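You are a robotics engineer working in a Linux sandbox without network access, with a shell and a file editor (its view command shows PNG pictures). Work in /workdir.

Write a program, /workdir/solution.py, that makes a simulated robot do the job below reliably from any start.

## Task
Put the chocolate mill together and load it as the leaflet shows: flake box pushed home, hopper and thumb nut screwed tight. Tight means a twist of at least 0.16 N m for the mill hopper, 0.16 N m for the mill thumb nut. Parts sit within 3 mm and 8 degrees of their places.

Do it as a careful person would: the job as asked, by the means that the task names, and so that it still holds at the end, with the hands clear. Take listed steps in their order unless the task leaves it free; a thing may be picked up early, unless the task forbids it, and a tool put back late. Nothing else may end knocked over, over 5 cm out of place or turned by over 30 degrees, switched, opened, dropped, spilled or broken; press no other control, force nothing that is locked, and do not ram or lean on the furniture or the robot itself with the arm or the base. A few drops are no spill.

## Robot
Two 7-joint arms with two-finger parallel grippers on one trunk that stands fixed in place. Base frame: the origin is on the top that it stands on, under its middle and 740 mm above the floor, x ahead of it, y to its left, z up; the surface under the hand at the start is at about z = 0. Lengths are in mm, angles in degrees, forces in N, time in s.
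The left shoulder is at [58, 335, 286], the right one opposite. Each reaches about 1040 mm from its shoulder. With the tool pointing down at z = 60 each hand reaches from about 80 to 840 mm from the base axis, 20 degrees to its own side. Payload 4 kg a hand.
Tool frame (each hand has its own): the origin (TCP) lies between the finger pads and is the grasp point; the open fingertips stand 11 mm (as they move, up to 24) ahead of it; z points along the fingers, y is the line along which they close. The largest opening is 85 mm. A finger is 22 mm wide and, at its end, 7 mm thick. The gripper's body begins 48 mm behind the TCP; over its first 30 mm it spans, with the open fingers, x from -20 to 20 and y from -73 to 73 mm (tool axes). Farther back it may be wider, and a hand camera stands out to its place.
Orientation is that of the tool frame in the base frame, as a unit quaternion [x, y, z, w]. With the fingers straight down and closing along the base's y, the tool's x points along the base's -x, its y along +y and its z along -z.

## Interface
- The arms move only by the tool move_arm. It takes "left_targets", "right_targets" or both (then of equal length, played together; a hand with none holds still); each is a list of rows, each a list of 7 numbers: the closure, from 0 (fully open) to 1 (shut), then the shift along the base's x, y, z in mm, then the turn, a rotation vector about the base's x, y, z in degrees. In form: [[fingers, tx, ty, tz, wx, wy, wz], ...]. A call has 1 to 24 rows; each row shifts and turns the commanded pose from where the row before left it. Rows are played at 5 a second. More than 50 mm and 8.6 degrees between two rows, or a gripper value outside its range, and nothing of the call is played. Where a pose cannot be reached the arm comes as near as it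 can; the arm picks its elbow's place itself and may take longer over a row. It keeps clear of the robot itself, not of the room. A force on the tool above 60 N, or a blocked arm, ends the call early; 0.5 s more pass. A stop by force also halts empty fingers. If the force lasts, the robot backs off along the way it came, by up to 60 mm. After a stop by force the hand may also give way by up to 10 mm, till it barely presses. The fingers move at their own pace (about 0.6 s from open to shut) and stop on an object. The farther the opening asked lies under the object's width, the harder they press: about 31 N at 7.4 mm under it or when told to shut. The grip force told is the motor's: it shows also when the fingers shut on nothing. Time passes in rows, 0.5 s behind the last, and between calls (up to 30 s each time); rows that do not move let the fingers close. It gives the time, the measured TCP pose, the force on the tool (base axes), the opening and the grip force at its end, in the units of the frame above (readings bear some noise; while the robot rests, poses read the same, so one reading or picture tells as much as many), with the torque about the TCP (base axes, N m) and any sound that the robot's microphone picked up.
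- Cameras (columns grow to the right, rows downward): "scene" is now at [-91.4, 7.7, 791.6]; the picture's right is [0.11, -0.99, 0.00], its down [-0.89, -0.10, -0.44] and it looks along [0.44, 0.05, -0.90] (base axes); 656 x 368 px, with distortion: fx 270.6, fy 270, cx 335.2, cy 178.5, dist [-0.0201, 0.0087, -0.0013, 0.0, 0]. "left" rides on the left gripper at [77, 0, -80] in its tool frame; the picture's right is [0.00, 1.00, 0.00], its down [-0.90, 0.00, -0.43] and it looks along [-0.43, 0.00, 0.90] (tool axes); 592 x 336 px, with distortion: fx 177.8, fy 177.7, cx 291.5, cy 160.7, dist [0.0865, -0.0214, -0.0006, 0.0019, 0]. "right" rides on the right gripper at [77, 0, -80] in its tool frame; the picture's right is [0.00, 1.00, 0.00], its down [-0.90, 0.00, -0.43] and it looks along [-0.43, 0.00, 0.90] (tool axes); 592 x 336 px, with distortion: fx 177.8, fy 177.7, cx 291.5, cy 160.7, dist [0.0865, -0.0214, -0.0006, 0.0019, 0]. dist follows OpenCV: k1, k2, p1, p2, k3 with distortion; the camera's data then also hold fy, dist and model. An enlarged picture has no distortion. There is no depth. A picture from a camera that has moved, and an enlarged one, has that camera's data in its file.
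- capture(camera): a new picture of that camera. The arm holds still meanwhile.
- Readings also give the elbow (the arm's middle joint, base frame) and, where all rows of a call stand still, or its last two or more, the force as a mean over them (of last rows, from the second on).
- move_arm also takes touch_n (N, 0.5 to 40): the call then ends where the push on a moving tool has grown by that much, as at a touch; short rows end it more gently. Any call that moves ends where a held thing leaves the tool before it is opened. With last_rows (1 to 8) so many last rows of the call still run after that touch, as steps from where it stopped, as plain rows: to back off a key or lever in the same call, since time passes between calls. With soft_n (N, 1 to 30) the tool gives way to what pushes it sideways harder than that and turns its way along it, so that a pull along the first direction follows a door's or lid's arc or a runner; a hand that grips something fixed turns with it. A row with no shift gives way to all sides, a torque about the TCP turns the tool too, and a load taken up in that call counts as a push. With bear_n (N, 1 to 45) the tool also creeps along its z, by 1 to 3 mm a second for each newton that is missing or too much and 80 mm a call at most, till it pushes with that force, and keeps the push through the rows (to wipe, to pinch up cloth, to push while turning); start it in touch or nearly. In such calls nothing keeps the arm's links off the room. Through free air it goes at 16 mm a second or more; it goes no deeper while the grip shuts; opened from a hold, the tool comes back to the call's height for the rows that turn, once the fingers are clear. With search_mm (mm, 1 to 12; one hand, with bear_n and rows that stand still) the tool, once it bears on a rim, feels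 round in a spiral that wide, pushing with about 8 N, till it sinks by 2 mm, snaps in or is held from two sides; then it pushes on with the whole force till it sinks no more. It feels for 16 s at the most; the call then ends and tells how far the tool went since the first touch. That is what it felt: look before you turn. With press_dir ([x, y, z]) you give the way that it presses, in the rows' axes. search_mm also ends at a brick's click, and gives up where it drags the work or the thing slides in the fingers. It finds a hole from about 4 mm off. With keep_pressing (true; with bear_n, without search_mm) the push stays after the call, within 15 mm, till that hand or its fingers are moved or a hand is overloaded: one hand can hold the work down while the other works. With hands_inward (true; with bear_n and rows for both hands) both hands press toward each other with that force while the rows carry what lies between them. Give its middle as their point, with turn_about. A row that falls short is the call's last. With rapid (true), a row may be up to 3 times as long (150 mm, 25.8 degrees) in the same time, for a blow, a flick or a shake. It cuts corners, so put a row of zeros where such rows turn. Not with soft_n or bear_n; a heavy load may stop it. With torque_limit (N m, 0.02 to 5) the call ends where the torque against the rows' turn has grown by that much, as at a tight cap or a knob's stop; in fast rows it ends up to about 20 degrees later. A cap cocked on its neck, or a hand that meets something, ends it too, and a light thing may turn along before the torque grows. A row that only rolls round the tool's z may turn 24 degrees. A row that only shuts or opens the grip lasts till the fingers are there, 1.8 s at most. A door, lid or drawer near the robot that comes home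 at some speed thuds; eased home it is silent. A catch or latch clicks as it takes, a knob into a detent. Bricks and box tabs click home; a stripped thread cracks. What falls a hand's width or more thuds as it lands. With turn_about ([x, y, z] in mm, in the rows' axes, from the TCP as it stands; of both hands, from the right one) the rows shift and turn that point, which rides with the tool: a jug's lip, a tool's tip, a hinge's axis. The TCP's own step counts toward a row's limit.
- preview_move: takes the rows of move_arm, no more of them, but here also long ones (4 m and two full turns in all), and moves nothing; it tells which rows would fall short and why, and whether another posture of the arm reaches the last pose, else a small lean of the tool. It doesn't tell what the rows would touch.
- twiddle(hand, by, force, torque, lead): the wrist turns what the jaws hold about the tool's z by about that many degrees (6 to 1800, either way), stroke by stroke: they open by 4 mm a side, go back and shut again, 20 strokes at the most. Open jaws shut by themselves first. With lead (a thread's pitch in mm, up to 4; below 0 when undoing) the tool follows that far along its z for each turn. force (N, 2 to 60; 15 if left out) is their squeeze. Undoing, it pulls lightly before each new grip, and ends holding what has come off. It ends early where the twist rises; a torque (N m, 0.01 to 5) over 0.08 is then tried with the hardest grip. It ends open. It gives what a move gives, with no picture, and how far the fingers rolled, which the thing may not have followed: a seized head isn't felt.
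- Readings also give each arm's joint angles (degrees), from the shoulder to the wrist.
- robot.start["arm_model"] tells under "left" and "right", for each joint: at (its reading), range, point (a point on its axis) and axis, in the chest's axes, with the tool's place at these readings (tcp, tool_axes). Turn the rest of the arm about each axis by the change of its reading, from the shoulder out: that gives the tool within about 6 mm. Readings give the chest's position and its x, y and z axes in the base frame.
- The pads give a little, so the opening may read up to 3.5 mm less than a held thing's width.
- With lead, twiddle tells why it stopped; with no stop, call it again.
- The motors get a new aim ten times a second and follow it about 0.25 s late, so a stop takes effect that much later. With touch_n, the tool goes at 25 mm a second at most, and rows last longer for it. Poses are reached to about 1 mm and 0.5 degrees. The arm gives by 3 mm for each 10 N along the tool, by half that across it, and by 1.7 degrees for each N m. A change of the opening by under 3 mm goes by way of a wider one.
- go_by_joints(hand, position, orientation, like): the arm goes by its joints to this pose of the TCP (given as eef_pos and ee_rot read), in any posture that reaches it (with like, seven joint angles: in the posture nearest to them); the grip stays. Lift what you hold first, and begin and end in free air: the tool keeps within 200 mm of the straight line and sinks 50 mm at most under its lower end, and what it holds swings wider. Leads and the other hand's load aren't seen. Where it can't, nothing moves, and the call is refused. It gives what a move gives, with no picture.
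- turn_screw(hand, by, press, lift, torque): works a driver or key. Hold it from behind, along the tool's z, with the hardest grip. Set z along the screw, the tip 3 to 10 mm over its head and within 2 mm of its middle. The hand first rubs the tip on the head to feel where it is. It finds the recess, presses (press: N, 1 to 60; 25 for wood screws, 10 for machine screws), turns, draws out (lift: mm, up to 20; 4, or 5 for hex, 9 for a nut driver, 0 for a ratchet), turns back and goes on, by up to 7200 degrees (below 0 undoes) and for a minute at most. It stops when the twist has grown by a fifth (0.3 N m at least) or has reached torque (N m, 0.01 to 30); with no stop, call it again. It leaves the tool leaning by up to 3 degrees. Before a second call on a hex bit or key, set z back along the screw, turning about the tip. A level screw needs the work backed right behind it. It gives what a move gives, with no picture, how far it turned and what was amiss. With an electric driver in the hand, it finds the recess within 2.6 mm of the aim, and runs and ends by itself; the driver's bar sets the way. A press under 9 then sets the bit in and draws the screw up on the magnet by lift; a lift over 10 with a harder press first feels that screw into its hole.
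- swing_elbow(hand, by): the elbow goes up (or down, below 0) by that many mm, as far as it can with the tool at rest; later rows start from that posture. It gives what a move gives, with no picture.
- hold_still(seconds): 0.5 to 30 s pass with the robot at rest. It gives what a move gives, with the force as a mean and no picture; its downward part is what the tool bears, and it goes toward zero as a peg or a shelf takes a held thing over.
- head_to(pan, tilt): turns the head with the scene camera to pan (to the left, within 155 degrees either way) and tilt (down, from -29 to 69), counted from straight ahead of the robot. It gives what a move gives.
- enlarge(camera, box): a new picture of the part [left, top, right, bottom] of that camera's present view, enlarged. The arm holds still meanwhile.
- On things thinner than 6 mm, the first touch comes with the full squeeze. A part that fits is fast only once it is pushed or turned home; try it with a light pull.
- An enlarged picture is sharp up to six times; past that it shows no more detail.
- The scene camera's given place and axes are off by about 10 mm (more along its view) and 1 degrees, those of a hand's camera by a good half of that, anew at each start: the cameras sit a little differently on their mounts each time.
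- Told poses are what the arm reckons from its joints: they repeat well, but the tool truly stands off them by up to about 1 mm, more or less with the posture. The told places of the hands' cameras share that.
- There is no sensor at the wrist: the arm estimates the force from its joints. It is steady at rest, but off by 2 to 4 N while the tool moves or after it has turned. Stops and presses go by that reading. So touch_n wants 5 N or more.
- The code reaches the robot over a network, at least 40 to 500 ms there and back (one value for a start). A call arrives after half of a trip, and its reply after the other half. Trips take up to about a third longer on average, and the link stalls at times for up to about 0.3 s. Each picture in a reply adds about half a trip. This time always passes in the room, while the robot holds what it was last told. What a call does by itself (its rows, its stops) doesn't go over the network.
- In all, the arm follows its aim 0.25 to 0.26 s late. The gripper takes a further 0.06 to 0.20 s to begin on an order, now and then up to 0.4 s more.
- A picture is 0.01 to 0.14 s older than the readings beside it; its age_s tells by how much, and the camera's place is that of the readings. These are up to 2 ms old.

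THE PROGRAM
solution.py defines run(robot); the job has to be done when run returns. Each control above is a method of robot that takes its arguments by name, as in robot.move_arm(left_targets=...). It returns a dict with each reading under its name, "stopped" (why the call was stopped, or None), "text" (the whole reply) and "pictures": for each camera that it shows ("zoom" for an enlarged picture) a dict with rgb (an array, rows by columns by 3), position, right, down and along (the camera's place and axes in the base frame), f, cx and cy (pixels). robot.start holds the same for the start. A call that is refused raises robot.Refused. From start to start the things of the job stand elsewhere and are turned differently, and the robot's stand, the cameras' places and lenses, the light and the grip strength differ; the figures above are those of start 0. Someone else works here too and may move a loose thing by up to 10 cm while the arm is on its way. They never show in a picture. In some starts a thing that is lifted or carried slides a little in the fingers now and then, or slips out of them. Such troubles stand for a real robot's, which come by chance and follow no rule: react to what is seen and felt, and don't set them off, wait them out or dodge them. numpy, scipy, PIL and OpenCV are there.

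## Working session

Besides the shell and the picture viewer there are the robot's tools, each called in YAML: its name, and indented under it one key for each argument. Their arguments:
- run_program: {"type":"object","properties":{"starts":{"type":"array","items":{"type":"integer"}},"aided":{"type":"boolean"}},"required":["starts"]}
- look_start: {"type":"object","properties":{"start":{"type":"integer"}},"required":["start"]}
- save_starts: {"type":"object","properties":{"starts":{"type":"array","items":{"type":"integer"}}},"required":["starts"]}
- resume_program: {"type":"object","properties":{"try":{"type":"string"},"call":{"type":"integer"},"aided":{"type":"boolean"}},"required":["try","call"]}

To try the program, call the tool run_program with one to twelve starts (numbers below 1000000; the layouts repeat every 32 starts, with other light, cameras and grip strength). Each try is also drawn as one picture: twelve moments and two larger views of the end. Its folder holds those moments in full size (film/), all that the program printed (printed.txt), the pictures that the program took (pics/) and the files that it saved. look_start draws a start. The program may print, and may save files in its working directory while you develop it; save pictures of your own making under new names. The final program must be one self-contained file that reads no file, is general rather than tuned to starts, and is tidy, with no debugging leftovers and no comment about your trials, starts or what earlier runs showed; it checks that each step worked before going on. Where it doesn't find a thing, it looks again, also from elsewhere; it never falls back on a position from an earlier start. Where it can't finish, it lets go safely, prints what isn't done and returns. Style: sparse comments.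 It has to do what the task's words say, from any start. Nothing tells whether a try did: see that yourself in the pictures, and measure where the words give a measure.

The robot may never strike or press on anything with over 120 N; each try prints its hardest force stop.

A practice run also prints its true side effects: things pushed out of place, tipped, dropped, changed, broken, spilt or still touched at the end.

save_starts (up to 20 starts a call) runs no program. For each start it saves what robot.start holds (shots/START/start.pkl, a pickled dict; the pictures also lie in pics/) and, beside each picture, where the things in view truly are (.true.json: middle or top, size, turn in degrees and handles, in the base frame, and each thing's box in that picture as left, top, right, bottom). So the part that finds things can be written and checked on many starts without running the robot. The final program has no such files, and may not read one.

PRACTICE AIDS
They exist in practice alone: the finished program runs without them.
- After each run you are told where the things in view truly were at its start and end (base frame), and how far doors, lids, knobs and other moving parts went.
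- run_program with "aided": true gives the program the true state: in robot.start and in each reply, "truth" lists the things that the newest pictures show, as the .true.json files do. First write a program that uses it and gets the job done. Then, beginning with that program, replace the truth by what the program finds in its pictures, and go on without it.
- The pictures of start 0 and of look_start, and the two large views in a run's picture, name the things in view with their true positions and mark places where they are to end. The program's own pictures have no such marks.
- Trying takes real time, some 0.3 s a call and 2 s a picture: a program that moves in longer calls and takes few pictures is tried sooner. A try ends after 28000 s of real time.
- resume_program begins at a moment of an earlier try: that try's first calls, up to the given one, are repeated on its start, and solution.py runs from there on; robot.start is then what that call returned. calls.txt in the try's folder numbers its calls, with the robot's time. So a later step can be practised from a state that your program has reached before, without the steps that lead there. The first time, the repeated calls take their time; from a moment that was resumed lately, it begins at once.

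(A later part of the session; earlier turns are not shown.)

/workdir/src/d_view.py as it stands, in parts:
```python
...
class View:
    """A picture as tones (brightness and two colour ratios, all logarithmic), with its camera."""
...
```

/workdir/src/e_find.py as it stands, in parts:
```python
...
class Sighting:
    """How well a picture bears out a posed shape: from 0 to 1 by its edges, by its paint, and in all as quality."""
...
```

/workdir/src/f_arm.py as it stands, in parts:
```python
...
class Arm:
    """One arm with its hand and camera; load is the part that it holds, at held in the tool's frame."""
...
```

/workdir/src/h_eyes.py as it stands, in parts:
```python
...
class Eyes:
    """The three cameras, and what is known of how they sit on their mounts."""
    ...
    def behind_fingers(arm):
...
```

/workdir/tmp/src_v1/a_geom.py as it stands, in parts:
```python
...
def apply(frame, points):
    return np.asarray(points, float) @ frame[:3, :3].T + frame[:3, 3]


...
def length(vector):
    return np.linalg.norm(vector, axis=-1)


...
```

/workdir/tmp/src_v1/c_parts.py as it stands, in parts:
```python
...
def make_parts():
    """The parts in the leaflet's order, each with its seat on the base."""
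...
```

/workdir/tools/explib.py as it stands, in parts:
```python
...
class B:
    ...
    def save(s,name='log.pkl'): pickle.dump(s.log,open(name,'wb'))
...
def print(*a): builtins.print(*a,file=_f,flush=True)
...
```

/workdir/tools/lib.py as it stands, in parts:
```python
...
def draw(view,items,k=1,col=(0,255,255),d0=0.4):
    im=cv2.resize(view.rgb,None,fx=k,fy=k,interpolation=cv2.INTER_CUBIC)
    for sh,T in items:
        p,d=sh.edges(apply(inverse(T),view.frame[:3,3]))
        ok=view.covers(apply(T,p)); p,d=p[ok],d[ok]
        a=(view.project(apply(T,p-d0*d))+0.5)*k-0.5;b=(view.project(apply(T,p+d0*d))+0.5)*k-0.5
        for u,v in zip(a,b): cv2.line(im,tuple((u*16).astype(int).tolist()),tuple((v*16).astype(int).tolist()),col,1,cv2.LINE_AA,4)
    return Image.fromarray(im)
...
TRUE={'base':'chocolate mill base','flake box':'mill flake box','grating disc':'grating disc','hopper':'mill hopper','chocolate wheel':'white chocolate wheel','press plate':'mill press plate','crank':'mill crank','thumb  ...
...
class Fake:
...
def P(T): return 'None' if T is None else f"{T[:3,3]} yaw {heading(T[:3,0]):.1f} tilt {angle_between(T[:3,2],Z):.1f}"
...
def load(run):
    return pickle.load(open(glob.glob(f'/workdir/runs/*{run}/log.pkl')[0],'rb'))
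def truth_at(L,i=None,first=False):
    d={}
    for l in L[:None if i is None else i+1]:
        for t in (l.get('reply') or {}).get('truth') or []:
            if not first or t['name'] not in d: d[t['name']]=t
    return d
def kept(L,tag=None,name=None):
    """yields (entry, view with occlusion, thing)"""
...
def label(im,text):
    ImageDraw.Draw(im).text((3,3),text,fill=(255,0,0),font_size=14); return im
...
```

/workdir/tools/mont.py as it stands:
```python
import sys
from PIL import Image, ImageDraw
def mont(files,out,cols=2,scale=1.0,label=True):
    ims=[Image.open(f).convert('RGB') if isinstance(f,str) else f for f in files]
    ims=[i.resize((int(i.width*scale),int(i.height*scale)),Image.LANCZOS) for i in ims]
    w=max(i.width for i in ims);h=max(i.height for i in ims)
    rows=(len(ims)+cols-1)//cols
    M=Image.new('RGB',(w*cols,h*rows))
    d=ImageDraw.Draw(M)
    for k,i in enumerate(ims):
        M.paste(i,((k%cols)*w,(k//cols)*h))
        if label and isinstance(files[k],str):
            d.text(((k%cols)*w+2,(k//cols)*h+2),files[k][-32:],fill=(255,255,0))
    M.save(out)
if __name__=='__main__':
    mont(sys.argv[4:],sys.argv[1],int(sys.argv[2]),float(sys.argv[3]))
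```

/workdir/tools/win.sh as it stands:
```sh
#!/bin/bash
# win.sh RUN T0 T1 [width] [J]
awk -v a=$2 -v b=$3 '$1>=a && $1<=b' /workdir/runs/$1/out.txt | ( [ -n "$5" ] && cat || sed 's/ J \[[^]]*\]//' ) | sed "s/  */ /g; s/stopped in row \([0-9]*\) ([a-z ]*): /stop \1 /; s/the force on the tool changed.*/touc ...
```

run_program:
  starts: [30,1073,2023,2025,2002,2000,2015,2014,2006,2008,2009,2012]
  aided: true

```text
start 30: the program ran to its end; ended at 943 s after 451 calls; force stops 0; side effects: none; picture: runs/035_start30/film.png
truly, at the start (base frame, mm): chocolate mill base middle [333.0, -120.0, 77.0], turned 93.0 degrees; mill flake box middle [131.0, 78.0, 18.0], turned -50.0 degrees; grating disc middle [409.0, 368.0, 9.0], turned -64.0 degrees; white chocolate wheel middle [263.0, 0.0, 13.0], turned 152.0 degrees; mill press plate middle [301.0, -353.0, 34.0], turned -16.0 degrees; mill crank middle [615.0, -343.0, 22.0], turned -127.0 degrees; mill hopper middle [409.0, 181.0, 32.0], turned 72.0 degrees; mill thumb nut middle [387.0, -524.0, 8.0], turned 42.0 degrees; chocolate mill leaflet middle [598.0, -37.0, 133.0], turned -95.0 degrees; marble disc board middle [333.0, 152.0, 4.0], turned -91.0 degrees; marble crank board middle [313.0, -329.0, 4.0], turned -91.0 degrees
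truly, at the end (base frame, mm): chocolate mill base middle [333.0, -120.0, 77.0], turned 93.0 degrees; mill flake box middle [325.0, -121.0, 34.0], turned 93.0 degrees; grating disc middle [310.0, -122.0, 71.0], turned -126.0 degrees; mill press plate middle [310.0, -122.0, 116.0], turned -89.0 degrees; mill crank middle [311.0, -92.0, 151.0], turned 89.0 degrees; mill hopper middle [311.0, -122.0, 88.0], turned 47.0 degrees; mill thumb nut middle [311.0, -122.0, 151.0], turned 101.0 degrees
flake box: it slipped out of the fingers
flake box: the right hand can't place it as it holds it
press plate: it slipped out of the fingers
press plate: it caught on its way down
The mill is assembled and loaded.
real 1593 cpu 99 began 07:01:37

start 1073: the program ran to its end; ended at 656 s after 292 calls; force stops 0; side effects: none; picture: runs/035_start1073/film.png
truly, at the start (base frame, mm): chocolate mill base middle [325.0, -70.0, 77.0], turned -92.0 degrees; mill flake box middle [293.0, -211.0, 18.0], turned -78.0 degrees; grating disc middle [259.0, 287.0, 9.0], turned 95.0 degrees; white chocolate wheel middle [401.0, -207.0, 13.0], turned 22.0 degrees; mill press plate middle [399.0, -354.0, 34.0], turned 58.0 degrees; mill crank middle [491.0, -505.0, 22.0], turned 58.0 degrees; mill hopper middle [147.0, -18.0, 24.0], turned -145.0 degrees; mill thumb nut middle [246.0, -569.0, 8.0], turned -56.0 degrees; chocolate mill leaflet middle [577.0, -174.0, 133.0], turned -90.0 degrees; marble disc board middle [318.0, 121.0, 4.0], turned -90.0 degrees; marble crank board middle [317.0, -414.0, 4.0], turned -90.0 degrees
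truly, at the end (base frame, mm): chocolate mill base middle [325.0, -71.0, 77.0], turned -93.0 degrees; mill flake box middle [333.0, -72.0, 34.0], turned -93.0 degrees; grating disc middle [347.0, -72.0, 71.0], turned 67.0 degrees; white chocolate wheel middle [347.0, -73.0, 77.0], turned 27.0 degrees; mill press plate middle [348.0, -72.0, 116.0], turned 87.0 degrees; mill crank middle [346.0, -102.0, 151.0], turned -94.0 degrees; mill hopper middle [347.0, -73.0, 88.0], turned 177.0 degrees; mill thumb nut middle [347.0, -73.0, 151.0], turned 29.0 degrees
chocolate wheel: it slipped out of the fingers
thumb nut: it slipped out of the fingers
The mill is assembled and loaded.
real 1130 cpu 52 began 07:02:10

start 2023: the program ran to its end; ended at 505 s after 179 calls; force stops 0; side effects: none; picture: runs/035_start2023/film.png
truly, at the start (base frame, mm): chocolate mill base middle [227.0, -196.0, 77.0], turned -162.0 degrees; mill flake box middle [187.0, -35.0, 18.0], turned -84.0 degrees; grating disc middle [15.0, 136.0, 9.0], turned -179.0 degrees; white chocolate wheel middle [371.0, -463.0, 17.0], turned -75.0 degrees; mill crank middle [274.0, -533.0, 27.0], turned 169.0 degrees; mill hopper middle [288.0, 273.0, 30.0], turned -173.0 degrees; chocolate mill leaflet middle [471.0, -202.0, 133.0], turned -90.0 degrees; marble crank board middle [249.0, -421.0, 4.0], turned -90.0 degrees
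truly, at the end (base frame, mm): chocolate mill base middle [227.0, -196.0, 77.0], turned -162.0 degrees; mill flake box middle [448.0, 252.0, 18.0], turned 42.0 degrees; grating disc middle [15.0, 136.0, 9.0], turned -179.0 degrees; white chocolate wheel middle [371.0, -463.0, 17.0], turned -75.0 degrees; mill press plate middle [186.0, -518.0, 34.0], turned 131.0 degrees; mill crank middle [274.0, -533.0, 27.0], turned 169.0 degrees; mill hopper middle [288.0, 273.0, 30.0], turned -173.0 degrees; mill thumb nut middle [138.0, -415.0, 12.0], turned 158.0 degrees; marble disc board middle [250.0, 161.0, 4.0], turned -88.0 degrees; chocolate mill leaflet middle [471.0, -202.0, 133.0], turned -90.0 degrees
flake box: it caught on its way in
flake box: the left arm finds no clear way
flake box: the left arm finds no clear way
flake box: the left arm finds no clear way
flake box: the left arm finds no clear way
flake box: the left arm finds no clear way
flake box: the left arm finds no clear way
flake box: the left arm finds no clear way
flake box: the left arm finds no clear way
flake box: the left arm finds no clear way
flake box: the left arm finds no clear way
flake box: the left arm finds no clear way
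flake box: the left arm finds no clear way
flake box: the left arm finds no clear way
flake box: the left arm finds no clear way
flake box: the left arm finds no clear way
flake box: the left arm finds no clear way
flake box: the left arm finds no clear way
flake box: the left arm finds no clear way
flake box: the left arm finds no clear way
flake box: the left arm finds no clear way
flake box: the left arm finds no clear way
flake box: the left arm finds no clear way
flake box: the left arm finds no clear way
flake box: the left arm finds no clear way
flake box: the left arm finds no clear way
flake box: the left arm finds no clear way
flake box: the left arm finds no clear way
flake box: the left arm finds no clear way
flake box: the left arm finds no clear way
flake box: the left arm finds no clear way
flake box: the left arm finds no clear way
flake box: the left arm finds no clear way
flake box: the left arm finds no clear way
flake box: the left arm finds no clear way
flake box: the left arm finds no clear way
flake box: the left arm finds no clear way
flake box: the left arm finds no clear way
flake box: the left arm finds no clear way
standing back: the left arm finds no clear way
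standing back: the left arm finds no clear way
standing back: the left arm finds no clear way
Not fitted: flake box, grating disc, hopper, chocolate wheel, press plate, crank, thumb nut
real 890 cpu 306 began 07:01:38

start 2025: the program ran to its end; ended at 763 s after 322 calls; force stops 0; side effects: none; picture: runs/035_start2025/film.png
truly, at the start (base frame, mm): chocolate mill base middle [196.0, -204.0, 77.0], turned -90.0 degrees; mill flake box middle [141.0, -63.0, 18.0], turned 109.0 degrees; grating disc middle [234.0, 49.0, 17.0], turned 169.0 degrees; white chocolate wheel middle [262.0, -565.0, 13.0], turned -30.0 degrees; mill press plate middle [71.0, -561.0, 26.0], turned 1.0 degrees; mill crank middle [166.0, -318.0, 30.0], turned -17.0 degrees; mill hopper middle [331.0, 162.0, 30.0], turned -11.0 degrees; mill thumb nut middle [312.0, -464.0, 16.0], turned 18.0 degrees; chocolate mill leaflet middle [454.0, -269.0, 133.0], turned -89.0 degrees; marble crank board middle [218.0, -414.0, 4.0], turned -90.0 degrees
truly, at the end (base frame, mm): chocolate mill base middle [238.0, -203.0, 77.0], turned -90.0 degrees; mill flake box middle [247.0, -203.0, 34.0], turned -90.0 degrees; grating disc middle [261.0, -203.0, 71.0], turned 155.0 degrees; white chocolate wheel middle [261.0, -202.0, 77.0], turned 44.0 degrees; mill press plate middle [261.0, -203.0, 116.0], turned 91.0 degrees; mill crank middle [261.0, -233.0, 151.0], turned -90.0 degrees; mill hopper middle [261.0, -203.0, 88.0], turned -73.0 degrees; mill thumb nut middle [261.0, -203.0, 151.0], turned 99.0 degrees
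The mill is assembled and loaded.
real 1255 cpu 68 began 07:02:15

start 2002: the program ran to its end; ended at 681 s after 298 calls; force stops 0; side effects: none; picture: runs/035_start2002/film.png
truly, at the start (base frame, mm): chocolate mill base middle [177.0, -179.0, 77.0], turned -90.0 degrees; mill flake box middle [238.0, 187.0, 26.0], turned 39.0 degrees; grating disc middle [363.0, -114.0, 9.0], turned 151.0 degrees; white chocolate wheel middle [380.0, -276.0, 13.0], turned -164.0 degrees; mill press plate middle [213.0, -547.0, 34.0], turned 1.0 degrees; mill crank middle [387.0, -427.0, 28.0], turned 63.0 degrees; mill hopper middle [203.0, -42.0, 24.0], turned 132.0 degrees; mill thumb nut middle [305.0, -269.0, 8.0], turned -149.0 degrees; marble crank board middle [284.0, -467.0, 4.0], turned -66.0 degrees; chocolate mill leaflet middle [563.0, -161.0, 133.0], turned -91.0 degrees; marble disc board middle [296.0, 149.0, 4.0], turned -117.0 degrees
truly, at the end (base frame, mm): chocolate mill base middle [185.0, -178.0, 77.0], turned -89.0 degrees; mill flake box middle [194.0, -177.0, 34.0], turned -89.0 degrees; grating disc middle [207.0, -177.0, 71.0], turned 128.0 degrees; white chocolate wheel middle [208.0, -178.0, 77.0], turned -127.0 degrees; mill press plate middle [208.0, -177.0, 116.0], turned 91.0 degrees; mill crank middle [208.0, -208.0, 151.0], turned -91.0 degrees; mill hopper middle [208.0, -178.0, 88.0], turned 134.0 degrees; mill thumb nut middle [208.0, -178.0, 151.0], turned -87.0 degrees
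flake box: no hand can get there to push
The mill is assembled and loaded.
real 1140 cpu 65 began 07:02:14

start 2000: the program ran to its end; ended at 701 s after 305 calls; force stops 0; side effects: none; picture: runs/035_start2000/film.png
truly, at the start (base frame, mm): chocolate mill base middle [179.0, -47.0, 77.0], turned -44.0 degrees; mill flake box middle [405.0, 174.0, 26.0], turned -135.0 degrees; grating disc middle [60.0, 159.0, 9.0], turned -139.0 degrees; white chocolate wheel middle [545.0, -399.0, 13.0], turned -91.0 degrees; mill press plate middle [440.0, -261.0, 29.0], turned 165.0 degrees; mill crank middle [162.0, -451.0, 22.0], turned -144.0 degrees; mill hopper middle [355.0, 341.0, 29.0], turned -18.0 degrees; mill thumb nut middle [359.0, -158.0, 8.0], turned 33.0 degrees; chocolate mill leaflet middle [581.0, -70.0, 133.0], turned -89.0 degrees; marble disc board middle [318.0, 221.0, 4.0], turned -90.0 degrees; marble crank board middle [318.0, -314.0, 4.0], turned -90.0 degrees
truly, at the end (base frame, mm): chocolate mill base middle [179.0, -47.0, 77.0], turned -44.0 degrees; mill flake box middle [184.0, -40.0, 34.0], turned -44.0 degrees; grating disc middle [194.0, -30.0, 71.0], turned -142.0 degrees; white chocolate wheel middle [194.0, -30.0, 77.0], turned -15.0 degrees; mill press plate middle [194.0, -30.0, 116.0], turned 135.0 degrees; mill crank middle [215.0, -51.0, 151.0], turned -46.0 degrees; mill hopper middle [194.0, -30.0, 88.0], turned -136.0 degrees; mill thumb nut middle [194.0, -30.0, 151.0], turned 67.0 degrees
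grating disc: the left arm finds no clear way
grating disc: the right arm finds no clear way
The mill is assembled and loaded.
real 1209 cpu 75 began 07:01:39

start 2015: the program ran to its end; ended at 781 s after 358 calls; force stops 0; side effects: none; picture: runs/035_start2015/film.png
truly, at the start (base frame, mm): chocolate mill base middle [332.0, -200.0, 77.0], turned -90.0 degrees; mill flake box middle [159.0, 167.0, 24.0], turned 52.0 degrees; grating disc middle [388.0, -28.0, 9.0], turned 162.0 degrees; white chocolate wheel middle [222.0, -417.0, 21.0], turned -132.0 degrees; mill press plate middle [164.0, -247.0, 26.0], turned -174.0 degrees; mill crank middle [267.0, -44.0, 22.0], turned 180.0 degrees; mill hopper middle [167.0, -148.0, 24.0], turned 20.0 degrees; chocolate mill leaflet middle [580.0, -184.0, 133.0], turned -89.0 degrees; marble crank board middle [306.0, -400.0, 4.0], turned -88.0 degrees; marble disc board middle [270.0, 145.0, 4.0], turned -96.0 degrees; kettle base middle [498.0, -1052.0, 182.0], turned -90.0 degrees
truly, at the end (base frame, mm): chocolate mill base middle [332.0, -200.0, 77.0], turned -90.0 degrees; mill flake box middle [340.0, -200.0, 34.0], turned -91.0 degrees; grating disc middle [354.0, -200.0, 71.0], turned 142.0 degrees; white chocolate wheel middle [355.0, -201.0, 77.0], turned -93.0 degrees; mill press plate middle [355.0, -199.0, 116.0], turned -90.0 degrees; mill crank middle [354.0, -230.0, 151.0], turned -91.0 degrees; mill hopper middle [354.0, -200.0, 88.0], turned 34.0 degrees; mill thumb nut middle [354.0, -200.0, 151.0], turned -164.0 degrees
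The mill is assembled and loaded.
real 1291 cpu 63 began 07:02:17

start 2014: the program ran to its end; ended at 910 s after 388 calls; force stops 0; side effects: none; picture: runs/035_start2014/film.png
truly, at the start (base frame, mm): chocolate mill base middle [333.0, -120.0, 77.0], turned 93.0 degrees; mill flake box middle [131.0, 78.0, 18.0], turned -50.0 degrees; grating disc middle [409.0, 368.0, 9.0], turned -64.0 degrees; white chocolate wheel middle [263.0, 0.0, 13.0], turned 152.0 degrees; mill press plate middle [301.0, -353.0, 34.0], turned -16.0 degrees; mill crank middle [615.0, -343.0, 22.0], turned -127.0 degrees; mill hopper middle [409.0, 181.0, 32.0], turned 72.0 degrees; mill thumb nut middle [387.0, -524.0, 8.0], turned 42.0 degrees; chocolate mill leaflet middle [598.0, -37.0, 133.0], turned -95.0 degrees; marble disc board middle [333.0, 152.0, 4.0], turned -91.0 degrees; marble crank board middle [313.0, -329.0, 4.0], turned -91.0 degrees
truly, at the end (base frame, mm): chocolate mill base middle [333.0, -120.0, 77.0], turned 93.0 degrees; mill flake box middle [325.0, -120.0, 34.0], turned 93.0 degrees; grating disc middle [310.0, -121.0, 71.0], turned -125.0 degrees; mill press plate middle [311.0, -122.0, 116.0], turned 2.0 degrees; mill crank middle [310.0, -92.0, 151.0], turned 91.0 degrees; mill hopper middle [311.0, -122.0, 88.0], turned 48.0 degrees; mill thumb nut middle [311.0, -122.0, 151.0], turned 11.0 degrees
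flake box: the left arm finds no clear way
flake box: it slipped out of the fingers
thumb nut: it slipped out of the fingers
thumb nut: it slipped out of the fingers
The mill is assembled and loaded.
real 1495 cpu 101 began 07:00:59

start 2006: the program ran to its end; ended at 711 s after 317 calls; force stops 0; side effects: none; picture: runs/035_start2006/film.png
truly, at the start (base frame, mm): chocolate mill base middle [216.0, -3.0, 77.0], turned 58.0 degrees; mill flake box middle [292.0, 461.0, 18.0], turned -109.0 degrees; grating disc middle [435.0, 124.0, 9.0], turned -2.0 degrees; white chocolate wheel middle [457.0, -135.0, 18.0], turned 137.0 degrees; mill press plate middle [332.0, -359.0, 34.0], turned 47.0 degrees; mill crank middle [171.0, -264.0, 22.0], turned -88.0 degrees; mill hopper middle [309.0, 157.0, 29.0], turned 96.0 degrees; mill thumb nut middle [357.0, -21.0, 8.0], turned 149.0 degrees; chocolate mill leaflet middle [616.0, 65.0, 133.0], turned -87.0 degrees; marble crank board middle [360.0, -257.0, 4.0], turned -82.0 degrees; marble disc board middle [366.0, 290.0, 4.0], turned -75.0 degrees
truly, at the end (base frame, mm): chocolate mill base middle [216.0, -3.0, 77.0], turned 58.0 degrees; mill flake box middle [208.0, 2.0, 34.0], turned 58.0 degrees; white chocolate wheel middle [197.0, 9.0, 77.0], turned -159.0 degrees; mill press plate middle [196.0, 9.0, 116.0], turned 148.0 degrees; mill crank middle [212.0, 34.0, 151.0], turned 56.0 degrees; mill hopper middle [197.0, 9.0, 88.0], turned 92.0 degrees; mill thumb nut middle [197.0, 9.0, 151.0], turned -175.0 degrees
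chocolate wheel: it slipped out of the fingers
crank: it slipped out of the fingers
The mill is assembled and loaded.
real 1186 cpu 63 began 07:01:30

start 2008: the program ran to its end; ended at 618 s after 273 calls; force stops 0; side effects: none; picture: runs/035_start2008/film.png
truly, at the start (base frame, mm): chocolate mill base middle [406.0, -31.0, 77.0], turned 114.0 degrees; mill flake box middle [217.0, 227.0, 26.0], turned 16.0 degrees; grating disc middle [314.0, 344.0, 17.0], turned 134.0 degrees; white chocolate wheel middle [233.0, -196.0, 13.0], turned 84.0 degrees; mill press plate middle [535.0, -338.0, 26.0], turned 127.0 degrees; mill crank middle [431.0, -281.0, 30.0], turned 57.0 degrees; mill hopper middle [400.0, 188.0, 28.0], turned -161.0 degrees; mill thumb nut middle [153.0, -84.0, 8.0], turned 43.0 degrees; chocolate mill leaflet middle [627.0, -24.0, 133.0], turned -90.0 degrees; marble crank board middle [378.0, -254.0, 4.0], turned -92.0 degrees; marble disc board middle [288.0, 291.0, 4.0], turned -82.0 degrees
truly, at the end (base frame, mm): chocolate mill base middle [406.0, -31.0, 77.0], turned 114.0 degrees; mill flake box middle [398.0, -35.0, 34.0], turned 114.0 degrees; grating disc middle [386.0, -40.0, 71.0], turned 70.0 degrees; white chocolate wheel middle [386.0, -39.0, 77.0], turned 106.0 degrees; mill press plate middle [385.0, -40.0, 116.0], turned 113.0 degrees; mill crank middle [374.0, -12.0, 151.0], turned 111.0 degrees; mill hopper middle [385.0, -40.0, 88.0], turned 179.0 degrees; mill thumb nut middle [385.0, -40.0, 151.0], turned -10.0 degrees
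press plate: it is no longer where it was
The mill is assembled and loaded.
real 1031 cpu 49 began 07:00:59

start 2009: the program ran to its end; ended at 712 s after 317 calls; force stops 0; side effects: none; picture: runs/035_start2009/film.png
truly, at the start (base frame, mm): chocolate mill base middle [320.0, 216.0, 77.0], turned 162.0 degrees; mill flake box middle [601.0, 450.0, 18.0], turned 115.0 degrees; grating disc middle [370.0, 364.0, 17.0], turned -23.0 degrees; white chocolate wheel middle [138.0, 111.0, 13.0], turned -174.0 degrees; mill press plate middle [449.0, 6.0, 34.0], turned -176.0 degrees; mill crank middle [182.0, -103.0, 22.0], turned 98.0 degrees; mill hopper middle [332.0, 578.0, 32.0], turned 1.0 degrees; mill thumb nut middle [470.0, 212.0, 8.0], turned 119.0 degrees; marble disc board middle [332.0, 494.0, 4.0], turned -114.0 degrees; marble crank board middle [368.0, -64.0, 4.0], turned -90.0 degrees; chocolate mill leaflet middle [633.0, 172.0, 133.0], turned -89.0 degrees
truly, at the end (base frame, mm): chocolate mill base middle [321.0, 215.0, 77.0], turned 162.0 degrees; mill flake box middle [318.0, 207.0, 34.0], turned 162.0 degrees; grating disc middle [314.0, 194.0, 71.0], turned -11.0 degrees; white chocolate wheel middle [314.0, 195.0, 77.0], turned 164.0 degrees; mill press plate middle [314.0, 194.0, 116.0], turned -109.0 degrees; mill crank middle [285.0, 204.0, 151.0], turned 160.0 degrees; mill hopper middle [313.0, 194.0, 88.0], turned -78.0 degrees; mill thumb nut middle [313.0, 194.0, 151.0], turned 125.0 degrees
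grating disc: it is no longer where it was
crank: it slipped out of the fingers
crank: it slipped out of the fingers
The mill is assembled and loaded.
real 1219 cpu 68 began 07:00:59

start 2012: the program ran to its end; ended at 681 s after 283 calls; force stops 0; side effects: none; picture: runs/035_start2012/film.png
truly, at the start (base frame, mm): chocolate mill base middle [263.0, -132.0, 77.0], turned 111.0 degrees; mill flake box middle [199.0, 150.0, 26.0], turned -50.0 degrees; grating disc middle [144.0, 224.0, 17.0], turned -75.0 degrees; white chocolate wheel middle [418.0, -529.0, 13.0], turned -77.0 degrees; mill press plate middle [509.0, -420.0, 30.0], turned -55.0 degrees; mill crank middle [467.0, -134.0, 22.0], turned -46.0 degrees; mill hopper middle [417.0, -5.0, 24.0], turned -67.0 degrees; mill thumb nut middle [351.0, -369.0, 16.0], turned -89.0 degrees; marble crank board middle [389.0, -361.0, 4.0], turned -86.0 degrees; chocolate mill leaflet middle [627.0, -124.0, 133.0], turned -90.0 degrees; marble disc board middle [258.0, 203.0, 4.0], turned -60.0 degrees
truly, at the end (base frame, mm): chocolate mill base middle [263.0, -132.0, 77.0], turned 111.0 degrees; mill flake box middle [255.0, -135.0, 34.0], turned 111.0 degrees; grating disc middle [242.0, -140.0, 71.0], turned -77.0 degrees; white chocolate wheel middle [242.0, -139.0, 77.0], turned 7.0 degrees; mill press plate middle [242.0, -141.0, 116.0], turned 21.0 degrees; mill crank middle [232.0, -112.0, 151.0], turned 110.0 degrees; mill hopper middle [242.0, -140.0, 88.0], turned -55.0 degrees; mill thumb nut middle [242.0, -140.0, 151.0], turned -16.0 degrees
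The mill is assembled and loaded.
real 1189 cpu 48 began 07:00:58
```

```bash
cd /workdir && grep walls runs/035_start2023/out.txt; t=$(grep -m1 GRIP runs/035_start2023/out.txt | awk '{print $1}'); bash tools/win.sh 035_start2023 $t 260 170 j | head -70
```

```text
  18.4 walls [705, 450, 600] [array([265.37, 165.61]), array([ 253.68, -412.93])]
 116.8 # 66 l 4 [223.9, -27.3, 169.9] F [-1.0, 1.5, 3.1] Mz 0.50 w 85.20 0.00 J [48, 27, -7, 103, -14, 60, -52] 
 116.8 pin flake box [198.49 -33.83 0.85] yaw -84.1 tilt 0.2 0.70
 116.8 GRIP flake box left 17.40 6.10 [148.25 -39.04 37.08] yaw 5.9 tilt 168.2
 121.8 # 69 l 3 [159.1, -38.1, 85.6] F [-1.7, 1.2, 5.2] Mz 0.51 w 57.10 0.00 J [61, 31, -6, 114, -13, 39, -62] 
 121.8 measure flake box [198.15 -33.82 -0. ] yaw -84.1 tilt 0.0 [-0.34 0.01 -0.85 -0.08 0.23 0.01] 0.62 0.62
 123.7 # 71 l 3 [155.8, -38.0, 73.1] F [-0.1, 1.9, 4.6] Mz 0.65 w 30.40 0.00 J [61, 33, -7, 115, -13, 36, -62] 
 126.1 # 72 l 8 T [147.4, -38.4, 36.7] F [-0.9, 1.1, 0.0] Mz -0.11 w 30.40 0.10 J [62, 38, -7, 116, -14, 30, -62] 
 127.0 # 73 l 1 [147.9, -38.7, 36.7] F [-2.1, 1.0, 0.1] Mz -0.15 w 30.40 0.00 J [62, 38, -7, 116, -14, 30, -62] 
 128.2 # 74 l 1 [148.3, -39.3, 37.0] F [-1.2, -0.9, -1.3] Mz -0.23 w 18.00 33.20 J [62, 38, -8, 116, -14, 31, -62] 
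 131.3 # 75 l 8 [147.5, -39.4, 151.0] F [1.2, -0.4, -2.2] Mz -0.08 w 18.00 34.50 J [62, 24, -6, 110, -12, 50, -66] 
 134.2 # 76 l 10 [191.1, -83.9, 163.0] F [-1.3, -1.1, -4.0] Mz -0.26 w 18.00 33.90 J [60, 36, -20, 88, 11, 70, -11] 
 134.2 load flake box [ 2.06 0.23 -1.85 -1.37 -2.86 -1.27] 0.56 (6, 12, 90)
 134.2 base [ 233.72 -217.03 0. ] yaw -162.4 tilt 0.0 [0. 0. 0. 0. 0. 0.] 0.00
 134.2 LINE UP flake box [0. 0. 0. 0. 0. 0.] held [58.93 0.15 23.63] 9.54
 145.4 # 79 l 8 [190.8, -78.8, 74.7] F [0.6, -0.3, -3.2] Mz -0.11 w 18.00 33.70 J [62, 41, -18, 98, 16, 54, -13] 
 147.4 # 80 l 6 T [191.5, -79.0, 50.5] F [-0.2, 0.1, 4.6] Mz -0.10 w 18.00 33.80 J [63, 44, -17, 98, 17, 50, -14] 
 148.4 # 81 l 1 [190.7, -79.0, 49.7] F [2.0, -0.6, 5.4] Mz -0.04 w 18.00 33.70 J [63, 44, -17, 98, 17, 50, -14] 
 150.2 # 82 l 14 T [192.3, -87.0, 50.2] F [-2.0, 2.2, -1.8] Mz -0.08 w 18.00 34.00 J [63, 44, -17, 96, 16, 52, -14] ['stop 5 touch
 151.5 # 83 l 12 T [192.8, -87.3, 49.8] F [1.7, -1.1, 0.6] Mz 0.05 w 18.00 34.20 J [63, 44, -17, 96, 16, 51, -14] ['stop 3 touch
 152.5 # 84 l 1 [190.8, -78.8, 49.1] F [0.8, -0.5, -0.5] Mz 0.09 w 18.00 33.80 J [62, 44, -17, 98, 17, 50, -14] 
 153.8 # 85 l 3 [191.2, -80.1, 74.0] F [-0.5, -0.8, -2.7] Mz 0.02 w 18.00 33.40 J [62, 41, -18, 97, 16, 54, -13] 
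 153.8 SETBACK flake box it caught on its way in
 157.9 # 86 l 12 [403.5, 201.4, 155.5] F [-0.3, -0.9, 0.2] Mz 0.00 w 18.00 34.30 J [19, 25, -5, 106, 6, 58, 4] 
 157.9 load flake box [-2.62 -1.07 -0.29 2.92 4.45 0.52] 0.58 (-6, 0, 0)
 160.2 # 88 l 1 [406.6, 200.5, 152.5] F [-0.6, -2.2, -1.7] Mz 0.08 w 18.00 33.50 J [17, 29, -5, 101, 3, 64, 7] 
 160.2 load flake box [-52.29 -0.47 -61.16 -1.36 85.18 0.72] 0.59 (0, 0, 90)
 169.1 # 90 l 10 [458.6, 293.8, 97.7] F [1.4, -0.4, -0.9] Mz 0.26 w 18.00 33.80 J [60, 53, 24, 113, 48, 54, -62] 
 169.1 load flake box [ 11.34 0.16 0.38 -0.3 -17.3 0.25] 0.73 (0, 0, -15)
 173.3 # 92 l 12 [466.2, 251.6, 95.6] F [3.0, -0.7, -1.6] Mz 0.34 w 18.00 33.80 J [55, 50, 7, 118, 68, 60, 11] 
 176.4 # 93 l 12 [458.9, 202.8, 88.2] F [2.7, -4.1, -4.0] Mz 0.50 w 18.00 33.90 J [54, 49, -3, 124, 81, 62, 90] 
 177.5 # 94 l 1 [457.4, 198.0, 87.9] F [3.2, -3.4, -2.6] Mz 0.44 w 18.00 33.90 J [54, 49, -4, 125, 82, 63, 97] 
 177.5 load flake box [-1.81 1.13 4.02 -0.02 -1.48 -1.13] 0.74 (0, 6, 0)
 180.6 # 96 l 9 T [453.5, 198.4, 43.2] F [1.3, -0.4, -0.5] Mz 0.18 w 18.00 33.30 J [54, 57, -4, 122, 83, 62, 93] 
 182.2 # 97 l 6 T [453.3, 197.7, 40.8] F [-0.5, 0.5, 0.7] Mz 0.00 w 18.00 33.80 J [55, 57, -4, 122, 83, 62, 93] ['stop 4 touch
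 183.8 # 98 l 5 T [453.2, 197.8, 40.9] F [-1.0, -0.5, -0.4] Mz 0.07 w 18.00 34.00 J [55, 57, -4, 122, 83, 62, 93] ['stop 4 touch
 185.4 # 99 l 1 [453.2, 197.9, 41.0] F [-0.2, -0.6, -0.3] Mz 0.06 w 27.20 0.10 J [55, 57, -4, 123, 84, 62, 92] 
 187.0 # 100 l 4 [420.0, 171.2, 67.4] F [-0.8, 0.1, -0.7] Mz -0.26 w 27.20 0.00 J [59, 53, -7, 122, 76, 65, 96] 
 187.0 GRIP flake box left 57 3.30 [412.77 154.51 75.59] yaw 147.5 tilt 117.5
 187.0 SETBACK flake box the left arm finds no clear way
 194.4 # 101 l 1 [420.2, 171.0, 67.1] F [-0.5, -0.5, -1.5] Mz -0.12 w 85.20 0.10 J [59, 53, -8, 122, 75, 65, 96] 
 197.0 # 102 l 1 [420.2, 171.0, 67.1] F [-0.6, -0.3, -0.7] Mz -0.13 w 85.20 0.10 J [59, 53, -8, 122, 75, 65, 96] 
 199.5 # 103 l 1 [420.2, 171.0, 67.1] F [-0.6, -1.2, -0.3] Mz -0.06 w 85.20 0.10 J [59, 53, -8, 122, 75, 65, 96] 
 199.5 GRIP flake box right 57 3.30 [412.77 154.51 75.59] yaw 147.5 tilt 117.5
 202.5 # 104 l 1 [420.2, 171.0, 67.1] F [0.4, -1.3, 0.0] Mz 0.03 w 85.20 0.10 J [59, 53, -8, 122, 75, 65, 96] 
 202.5 SETBACK flake box the left arm finds no clear way
 202.5 GRIP flake box left 57 3.30 [412.77 154.51 75.59] yaw 147.5 tilt 117.5
 202.5 SETBACK flake box the left arm finds no clear way
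 210.9 # 105 l 1 [420.2, 171.0, 67.1] F [-0.7, -0.6, -0.7] Mz -0.08 w 85.20 0.10 J [59, 53, -8, 122, 75, 65, 96] 
 213.3 # 106 l 1 [420.2, 171.0, 67.1] F [-1.3, 0.7, -0.3] Mz -0.25 w 85.20 0.00 J [59, 53, -8, 122, 75, 65, 96] 
 215.8 # 107 l 1 [420.2, 171.0, 67.1] F [-1.1, -0.1, -0.9] Mz -0.14 w 85.20 0.10 J [59, 53, -8, 122, 75, 65, 96] 
 215.8 GRIP flake box right 57 3.30 [412.77 154.51 75.59] yaw 147.5 tilt 117.5
 218.7 # 108 l 1 [420.2, 171.0, 67.1] F [-0.7, -0.2, -1.0] Mz -0.13 w 85.20 0.00 J [59, 53, -8, 122, 75, 65, 96] 
 218.7 SETBACK flake box the left arm finds no clear way
 218.7 GRIP flake box left 57 3.30 [412.77 154.51 75.59] yaw 147.5 tilt 117.5
 218.7 SETBACK flake box the left arm finds no clear way
 227.4 # 109 l 1 [420.2, 171.0, 67.1] F [-0.8, -0.4, -1.0] Mz -0.05 w 85.20 0.00 J [59, 53, -8, 122, 75, 65, 96] 
 230.0 # 110 l 1 [420.2, 171.0, 67.1] F [-1.5, -1.0, -0.6] Mz -0.07 w 85.20 0.00 J [59, 53, -8, 122, 75, 65, 96] 
 232.3 # 111 l 1 [420.2, 171.0, 67.1] F [-1.6, -0.1, -0.4] Mz -0.14 w 85.20 0.10 J [59, 53, -8, 122, 75, 65, 96] 
 232.3 GRIP flake box right 57 3.30 [412.77 154.51 75.59] yaw 147.5 tilt 117.5
 235.2 # 112 l 1 [420.2, 171.0, 67.1] F [-1.9, 0.4, -0.1] Mz -0.23 w 85.20 0.10 J [59, 53, -8, 122, 75, 65, 96] 
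 235.2 SETBACK flake box the left arm finds no clear way
 235.2 GRIP flake box left 57 3.30 [412.77 154.51 75.59] yaw 147.5 tilt 117.5
 235.2 SETBACK flake box the left arm finds no clear way
 242.9 # 113 l 1 [420.2, 171.0, 67.1] F [-1.7, 0.2, 0.1] Mz -0.18 w 85.20 0.10 J [59, 53, -8, 122, 75, 65, 96] 
 245.5 # 114 l 1 [420.2, 171.0, 67.1] F [-1.7, 0.3, -0.7] Mz -0.15 w 85.20 0.00 J [59, 53, -8, 122, 75, 65, 96] 
 248.0 # 115 l 1 [420.2, 171.0, 67.1] F [-1.7, -0.2, -0.7] Mz -0.13 w 85.20 0.10 J [59, 53, -8, 122, 75, 65, 96] 
 248.0 GRIP flake box right 57 3.30 [412.77 154.51 75.59] yaw 147.5 tilt 117.5
 250.9 # 116 l 1 [420.2, 171.0, 67.1] F [-1.6, -0.4, -0.9] Mz -0.10 w 85.20 0.00 J [59, 53, -8, 122, 75, 65, 96] 
 250.9 SETBACK flake box the left arm finds no clear way
 250.9 GRIP flake box left 57 3.30 [412.77 154.51 75.59] yaw 147.5 tilt 117.5
```

```bash
cd /workdir && cat > tmp/v1.py <<'E'
exec(open('/workdir/tools/lib.py').read())
L=load(sys.argv[1]); ims=[]
for e,v,th in kept(L,sys.argv[2],sys.argv[3]):
    t=truth_at(L,e['pic']).get(TRUE[th.name])
    print(e['call'],apply(e['found'],th.shape.middle),P(e['found']),t['centre'],t['yaw'])
    ims.append(label(draw(v,[(th.shape,e['found'])],560/v.size[0]),str(e['call'])))
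W,H=ims[0].size; ims=ims[:9]; M=Image.new('RGB',(W*3,H*((len(ims)+2)//3)))
for i,im in enumerate(ims): M.paste(im,(i%3*W,i//3*H))
M.save('/workdir/tmp/m.png')
E
python3 tmp/v1.py 035_start2023 load "flake box"
```

```text
77 [ 204.11 -124.12  145.6 ] [ 207.26 -134.08  127.61] yaw -160.7 tilt 2.8 [203.0, -121.0, 144.0] -161.0
87 [437.42 181.88 139.77] [448.65 176.18 123.21] yaw -120.8 tilt 5.3 [438.0, 181.0, 140.0] -121.0
89 [402.87 205.   178.44] [418.96 196.15 188.23] yaw -120.3 tilt 85.4 [440.0, 180.0, 134.0] -120.0
91 [446.43 271.93 112.45] [461.44 258.19 116.76] yaw -111.0 tilt 85.8 [501.0, 287.0, 93.0] -111.0
95 [444.12 180.37 101.47] [426.56 190.88 105.21] yaw 40.6 tilt 84.2 [437.0, 236.0, 83.0] 38.0
```

View /workdir/tmp/m.png

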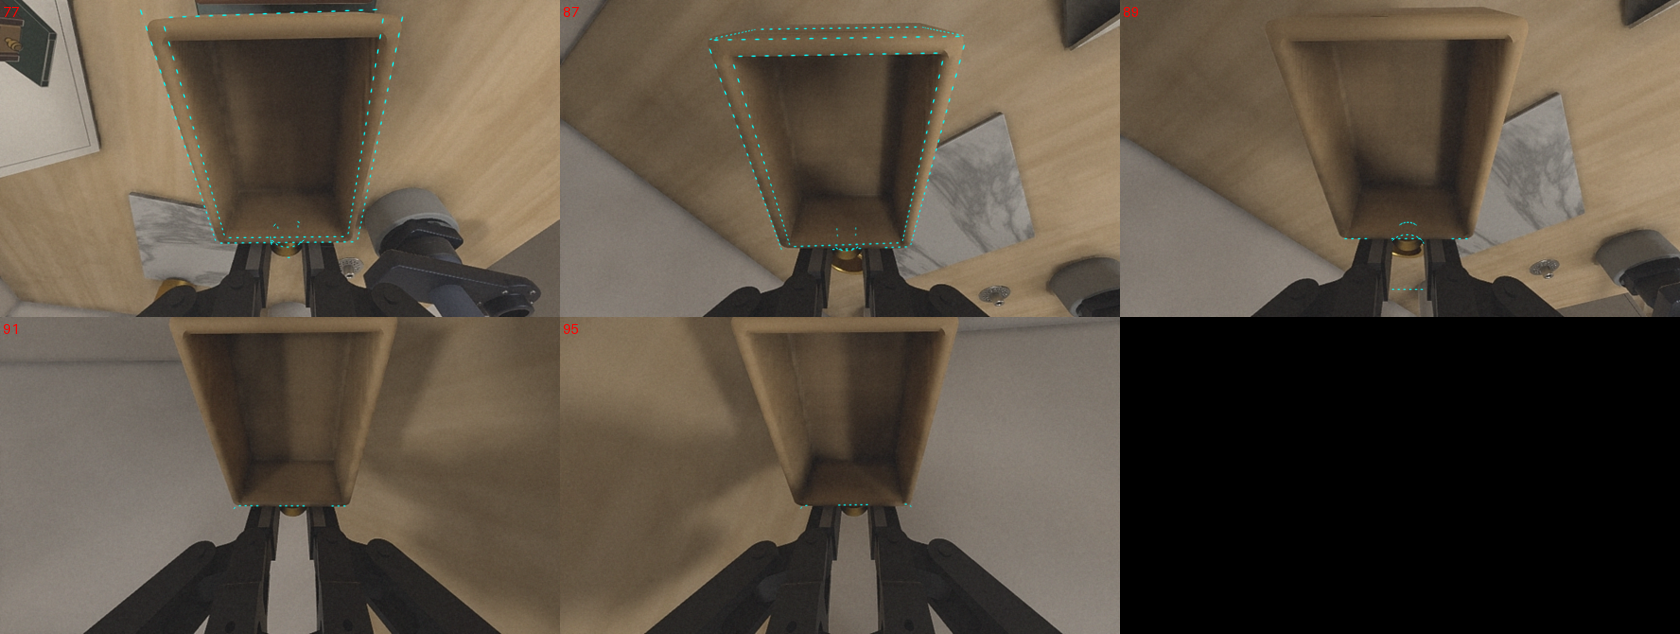

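```bash
cd /workdir && sed -n 110,205p src/d_view.py; cat > tmp/q3.py <<'E'
exec(open('/workdir/tools/lib.py').read())
D=[]
for f in sorted(glob.glob('/workdir/runs/*/log.pkl')):
    run=f.split('/')[-2]
    if int(run[:3])<19 or run[:3]=='021': continue
    L=pickle.load(open(f,'rb'))
    for e in L:
        if e['kind']=='keep' and e['tag']=='load':
            r=L[e['pic']]['reply']; t={x['name']:x for x in r.get('truth') or []}.get(TRUE[e['name']]); rd={}
            for l in L[:e['pic']+1]: rd.update({k:v for k,v in (l.get('reply') or {}).items() if k.startswith(('left_','right_'))})
            D.append(dict(e,run=run,picture=r['pictures']['zoom'],truth=t,rd=rd,side=L[e['pic']]['args']['camera'],st={k:L[0]['reply'][k] for k in('arm_model','chest position')}))
pickle.dump(D,open('/workdir/tmp/loads.pkl','wb')); print(len(D))
E
python3 tmp/q3.py; cat > tmp/q4.py <<'E'
exec(open('/workdir/tools/lib.py').read())
D=pickle.load(open('/workdir/tmp/loads.pkl','rb')); T={t.name:t for t in make_parts()}; R=collections.defaultdict(list)
for e in D:
    arm=Arm(Fake(e['st']),e['side'],e['rd']); v=View(e['picture'],e['cam'],e['wood'],Eyes.behind_fingers(arm)); th=T[e['name']]
    s=Sighting(th.shape,e['found'],v); err=length(apply(e['found'],th.shape.middle)-e['truth']['centre']) if e['truth'] else -1
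    R[e['name']].append((round(s.share,2),round(s.edges,2),round(err,1),round(arm.width),e['run'],e['call']))
for k,v in R.items():
    print(k,len(v),'median',np.median([x[:3] for x in v],0))
    for key in (lambda x:x[0],lambda x:x[1],lambda x:-x[2]): print('    ','; '.join(' '.join(map(str,x)) for x in sorted(v,key=key)[:4]))
E
python3 tmp/q4.py
```

```text
    wood = colours[colours[:, 2] >= np.percentile(colours[:, 2], [5, 85]).mean()]
    matt = wood[wood[:, 3] <= np.percentile(wood[:, 3], 5)]
    return np.r_[np.median(wood[:, 0]), np.median(matt[:, 1:3], 0)]


def camera_frame(picture):
    axes = np.stack([picture[name] for name in ("right", "down", "along")], 1)
    return pose(picture["position"], Rotation.from_matrix(axes).as_matrix())


class Trace:
    """How strong the picture's edges are across each edge of a posed shape."""

    def __init__(self, shape, frame, view, reach):
        points, directions = shape.edges(apply(inverse(frame), view.frame[:3, 3]))
        points, directions = apply(frame, points), directions @ frame[:3, :3].T
        along = view.project(points + 0.1 * directions) - view.project(points)
        self.scale = view.scale(apply(frame, shape.middle))
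        keep = view.covers(points) & (length(along) > 0.025 * self.scale)
        self.share = float(keep.mean())
        self.points, along = points[keep], unit(along[keep])
        if len(self.points) < 8:
            self.points = self.points[:0]
            return
        self.pixels = view.project(self.points)
        self.across = along[:, ::-1] * (1, -1)
        self.pull = np.stack([((view.project(self.points + 0.1 * axis) - self.pixels) * self.across).sum(1)
                              for axis in (X, Y, Z)], 1) * 10 / self.scale
        stride = max(0.5, reach * self.scale / 14)
        count = int(max(reach * self.scale, 2.5) / stride) + 1
        gap = max(1, round(max(1.0, shape.soft * self.scale) / stride))
        offsets = np.arange(-count - gap, count + gap + 1) * stride
        spread = np.linspace(-1, 1, 5) * max(1.5, 1.1 * self.scale)
        grid = (self.pixels[:, None, None] + self.across[:, None, None] * offsets[:, None, None]
                + along[:, None, None] * spread[:, None])
        tones = view.sample(grid, view.tones).mean(2)
        self.contrast = length(tones[:, 2 * gap:] - tones[:, :-2 * gap])
        self.offsets = offsets[gap:-gap] / self.scale
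        floor = max(0.02, 2.2 * view.grain)
        self.weight = (self.contrast ** 2 / (self.contrast ** 2 + floor ** 2)) ** 2 * np.sqrt(
            self.contrast / np.maximum(self.contrast.max(1, keepdims=True), 1e-6))
        peak = ndimage.maximum_filter1d(self.contrast, 2 * gap + 1, axis=1)
        self.weight *= (self.contrast / np.maximum(peak, 1e-6)) ** 4

    def match(self, moved, blur):
        """Where the nearest strong edge lies for each point, and how sure that is."""
        blur = max(blur, 0.7 / self.scale)
        weight = self.weight * np.exp(-0.5 * ((self.offsets - moved[:, None]) / blur) ** 2)
        return weight @ self.offsets / (weight.sum(1) + 1e-9), weight.max(1)


def fit(shape, frame, view, blurs, give, home=None):
    """Moves a posed shape onto the picture's edges.

    give tells how far it may stray from home: mm along, then degrees about, the base frame's axes.
    """
    home = frame if home is None else home
    stiff = np.diag(1 / np.array(give, float) ** 2)
    for blur in blurs:
        trace = Trace(shape, frame, view, 3 * blur)
        if not len(trace.points):
            break
        slopes = np.c_[trace.pull, np.radians(np.cross(trace.points - frame[:3, 3], trace.pull))]
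        strayed, step = difference(home, frame), np.zeros(6)
        for _ in range(6):
            aim, sure = trace.match(slopes @ step, blur)
            weighted = slopes.T * sure / (8 * blur ** 2)
            step = np.linalg.solve(weighted @ slopes + stiff, weighted @ aim - stiff @ strayed)
        frame = nudged(frame, step[:3], step[3:])
    return frame


def reconcile(shape, sightings, mount):
    """The pose on the table and the camera's mount that agree best with all sightings, and the mm left over.

    A sighting is the tool's pose, the view, and the shape's pose in that view.
    """
    rays = []
    for tool, view, frame in sightings:
        points = Trace(shape, frame, view, 1).points
        rays.append((tool, apply(inverse(frame), points), apply(inverse(view.frame), points)))

    def unpack(values):
        return shift(*values[:2], 0) @ turn(Z * values[2]), nudged(mount, values[3:6], values[6:])

    def misses(values):
        placed, mounted = unpack(values)
        return np.concatenate([np.cross(apply(inverse(tool @ mounted) @ placed, points), unit(seen))
                               for tool, points, seen in rays]).ravel()

    result = least_squares(misses, np.r_[frame[:2, 3], heading(frame[:3, 0]), np.zeros(6)])
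    return *unpack(result.x), float(np.sqrt(3 * np.mean(result.fun ** 2)))


571
crank 108 median [0.77 0.74 1.1 ]
     0.4 0.76 3.9 12 022_start97 321; 0.42 0.74 1.3 12 034_start7 351; 0.5 0.8 1.4 12 019_start46 263; 0.53 0.78 1.0 12 019_start14 59
     0.76 0.56 2.0 26 034_start26 275; 0.75 0.58 2.0 26 034_start2010 261; 0.74 0.61 1.6 26 019_start44 189; 0.94 0.61 0.6 21 035_start2014 253
     0.67 0.69 5.6 22 034_start26 253; 0.4 0.76 3.9 12 022_start97 321; 0.83 0.63 2.5 22 035_start2025 253; 0.88 0.75 2.3 26 019_start14 318
flake box 87 median [0.93 0.64 1.  ]
     0.07 0.74 59.0 18 035_start2023 95; 0.09 0.73 59.9 18 035_start2023 91; 0.17 0.78 0.2 18 024_start27 64; 0.18 0.78 0.1 18 034_start27 73
     0.77 0.55 2.0 57 034_start1067 67; 0.88 0.56 3.7 18 035_start2023 77; 0.7 0.57 1.0 57 019_start65 61; 0.96 0.57 0.8 57 035_start2014 72
     0.24 0.59 63.1 18 035_start2023 89; 0.09 0.73 59.9 18 035_start2023 91; 0.07 0.74 59.0 18 035_start2023 95; 0.88 0.56 3.7 18 035_start2023 77
grating disc 71 median [0.73 0.74 1.  ]
     0.66 0.78 0.7 16 035_start2009 119; 0.67 0.78 1.3 17 035_start2002 127; 0.68 0.75 1.0 16 019_start65 89; 0.68 0.68 1.5 16 020_start68 145
     0.69 0.64 0.9 17 020_start75 98; 0.74 0.66 1.4 18 022_start48 110; 0.74 0.67 0.8 18 022_start52 90; 0.68 0.68 1.5 16 020_start68 145
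     0.73 0.72 2.1 18 019_start14 111; 0.72 0.76 2.1 18 035_start2025 118; 0.68 0.76 2.0 17 022_start50 109; 0.7 0.74 2.0 17 034_start29 97
hopper 78 median [0.95 0.76 0.85]
     0.74 0.85 0.8 57 020_start66 181; 0.8 0.85 0.7 57 022_start96 114; 0.81 0.82 1.2 57 019_start64 108; 0.83 0.75 0.9 58 034_start7 206
     0.88 0.67 1.1 58 024_start29 118; 0.88 0.67 0.7 58 034_start29 124; 0.95 0.68 1.2 58 034_start26 131; 0.95 0.69 0.7 59 020_start34 118
     0.95 0.71 2.1 58 035_start2012 115; 0.95 0.7 1.8 58 024_start26 136; 0.95 0.71 1.7 58 022_start50 130; 0.95 0.82 1.7 59 034_start1067 124
chocolate wheel 74 median [0.84 0.76 1.  ]
     0.72 0.72 2.2 43 020_start71 271; 0.73 0.73 2.2 44 019_start32 168; 0.74 0.71 0.8 43 019_start15 171; 0.74 0.64 1.5 43 022_start96 165
     0.74 0.64 1.5 43 022_start96 165; 0.78 0.66 1.1 45 020_start72 156; 0.89 0.66 1.7 44 022_start99 189; 0.9 0.67 0.9 45 019_start15 189
     0.73 0.73 2.2 44 019_start32 168; 0.72 0.72 2.2 43 020_start71 271; 0.89 0.77 1.9 44 019_start43 157; 0.75 0.73 1.8 44 019_start42 184
press plate 82 median [0.67 0.8  0.9 ]
     0.63 0.82 0.9 15 019_start14 230; 0.63 0.77 1.2 15 019_start45 193; 0.63 0.74 2.1 15 019_start47 195; 0.63 0.75 1.0 15 022_start96 205
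     0.66 0.71 1.1 15 019_start15 209; 0.78 0.72 0.5 24 024_start29 195; 0.8 0.72 0.7 24 034_start2013 215; 0.78 0.72 1.2 24 034_start29 197
     0.63 0.74 2.1 15 019_start47 195; 0.67 0.8 2.0 15 035_start2009 207; 0.66 0.79 1.8 15 024_start27 185; 0.65 0.76 1.7 15 034_start31 240
thumb nut 71 median [0.72 0.85 0.9 ]
     0.63 0.8 4.7 28 034_start7 463; 0.63 0.79 6.2 28 034_start7 465; 0.67 0.75 1.1 28 035_start2025 298; 0.68 0.92 1.1 28 019_start43 224
     0.76 0.75 1.8 30 035_start2015 286; 0.67 0.75 1.1 28 035_start2025 298; 0.73 0.78 2.5 29 024_start27 311; 0.73 0.78 2.7 29 024_start27 328
     0.63 0.79 6.2 28 034_start7 465; 0.63 0.8 4.7 28 034_start7 463; 0.78 0.8 4.1 28 024_start27 293; 0.73 0.78 2.7 29 024_start27 328
```

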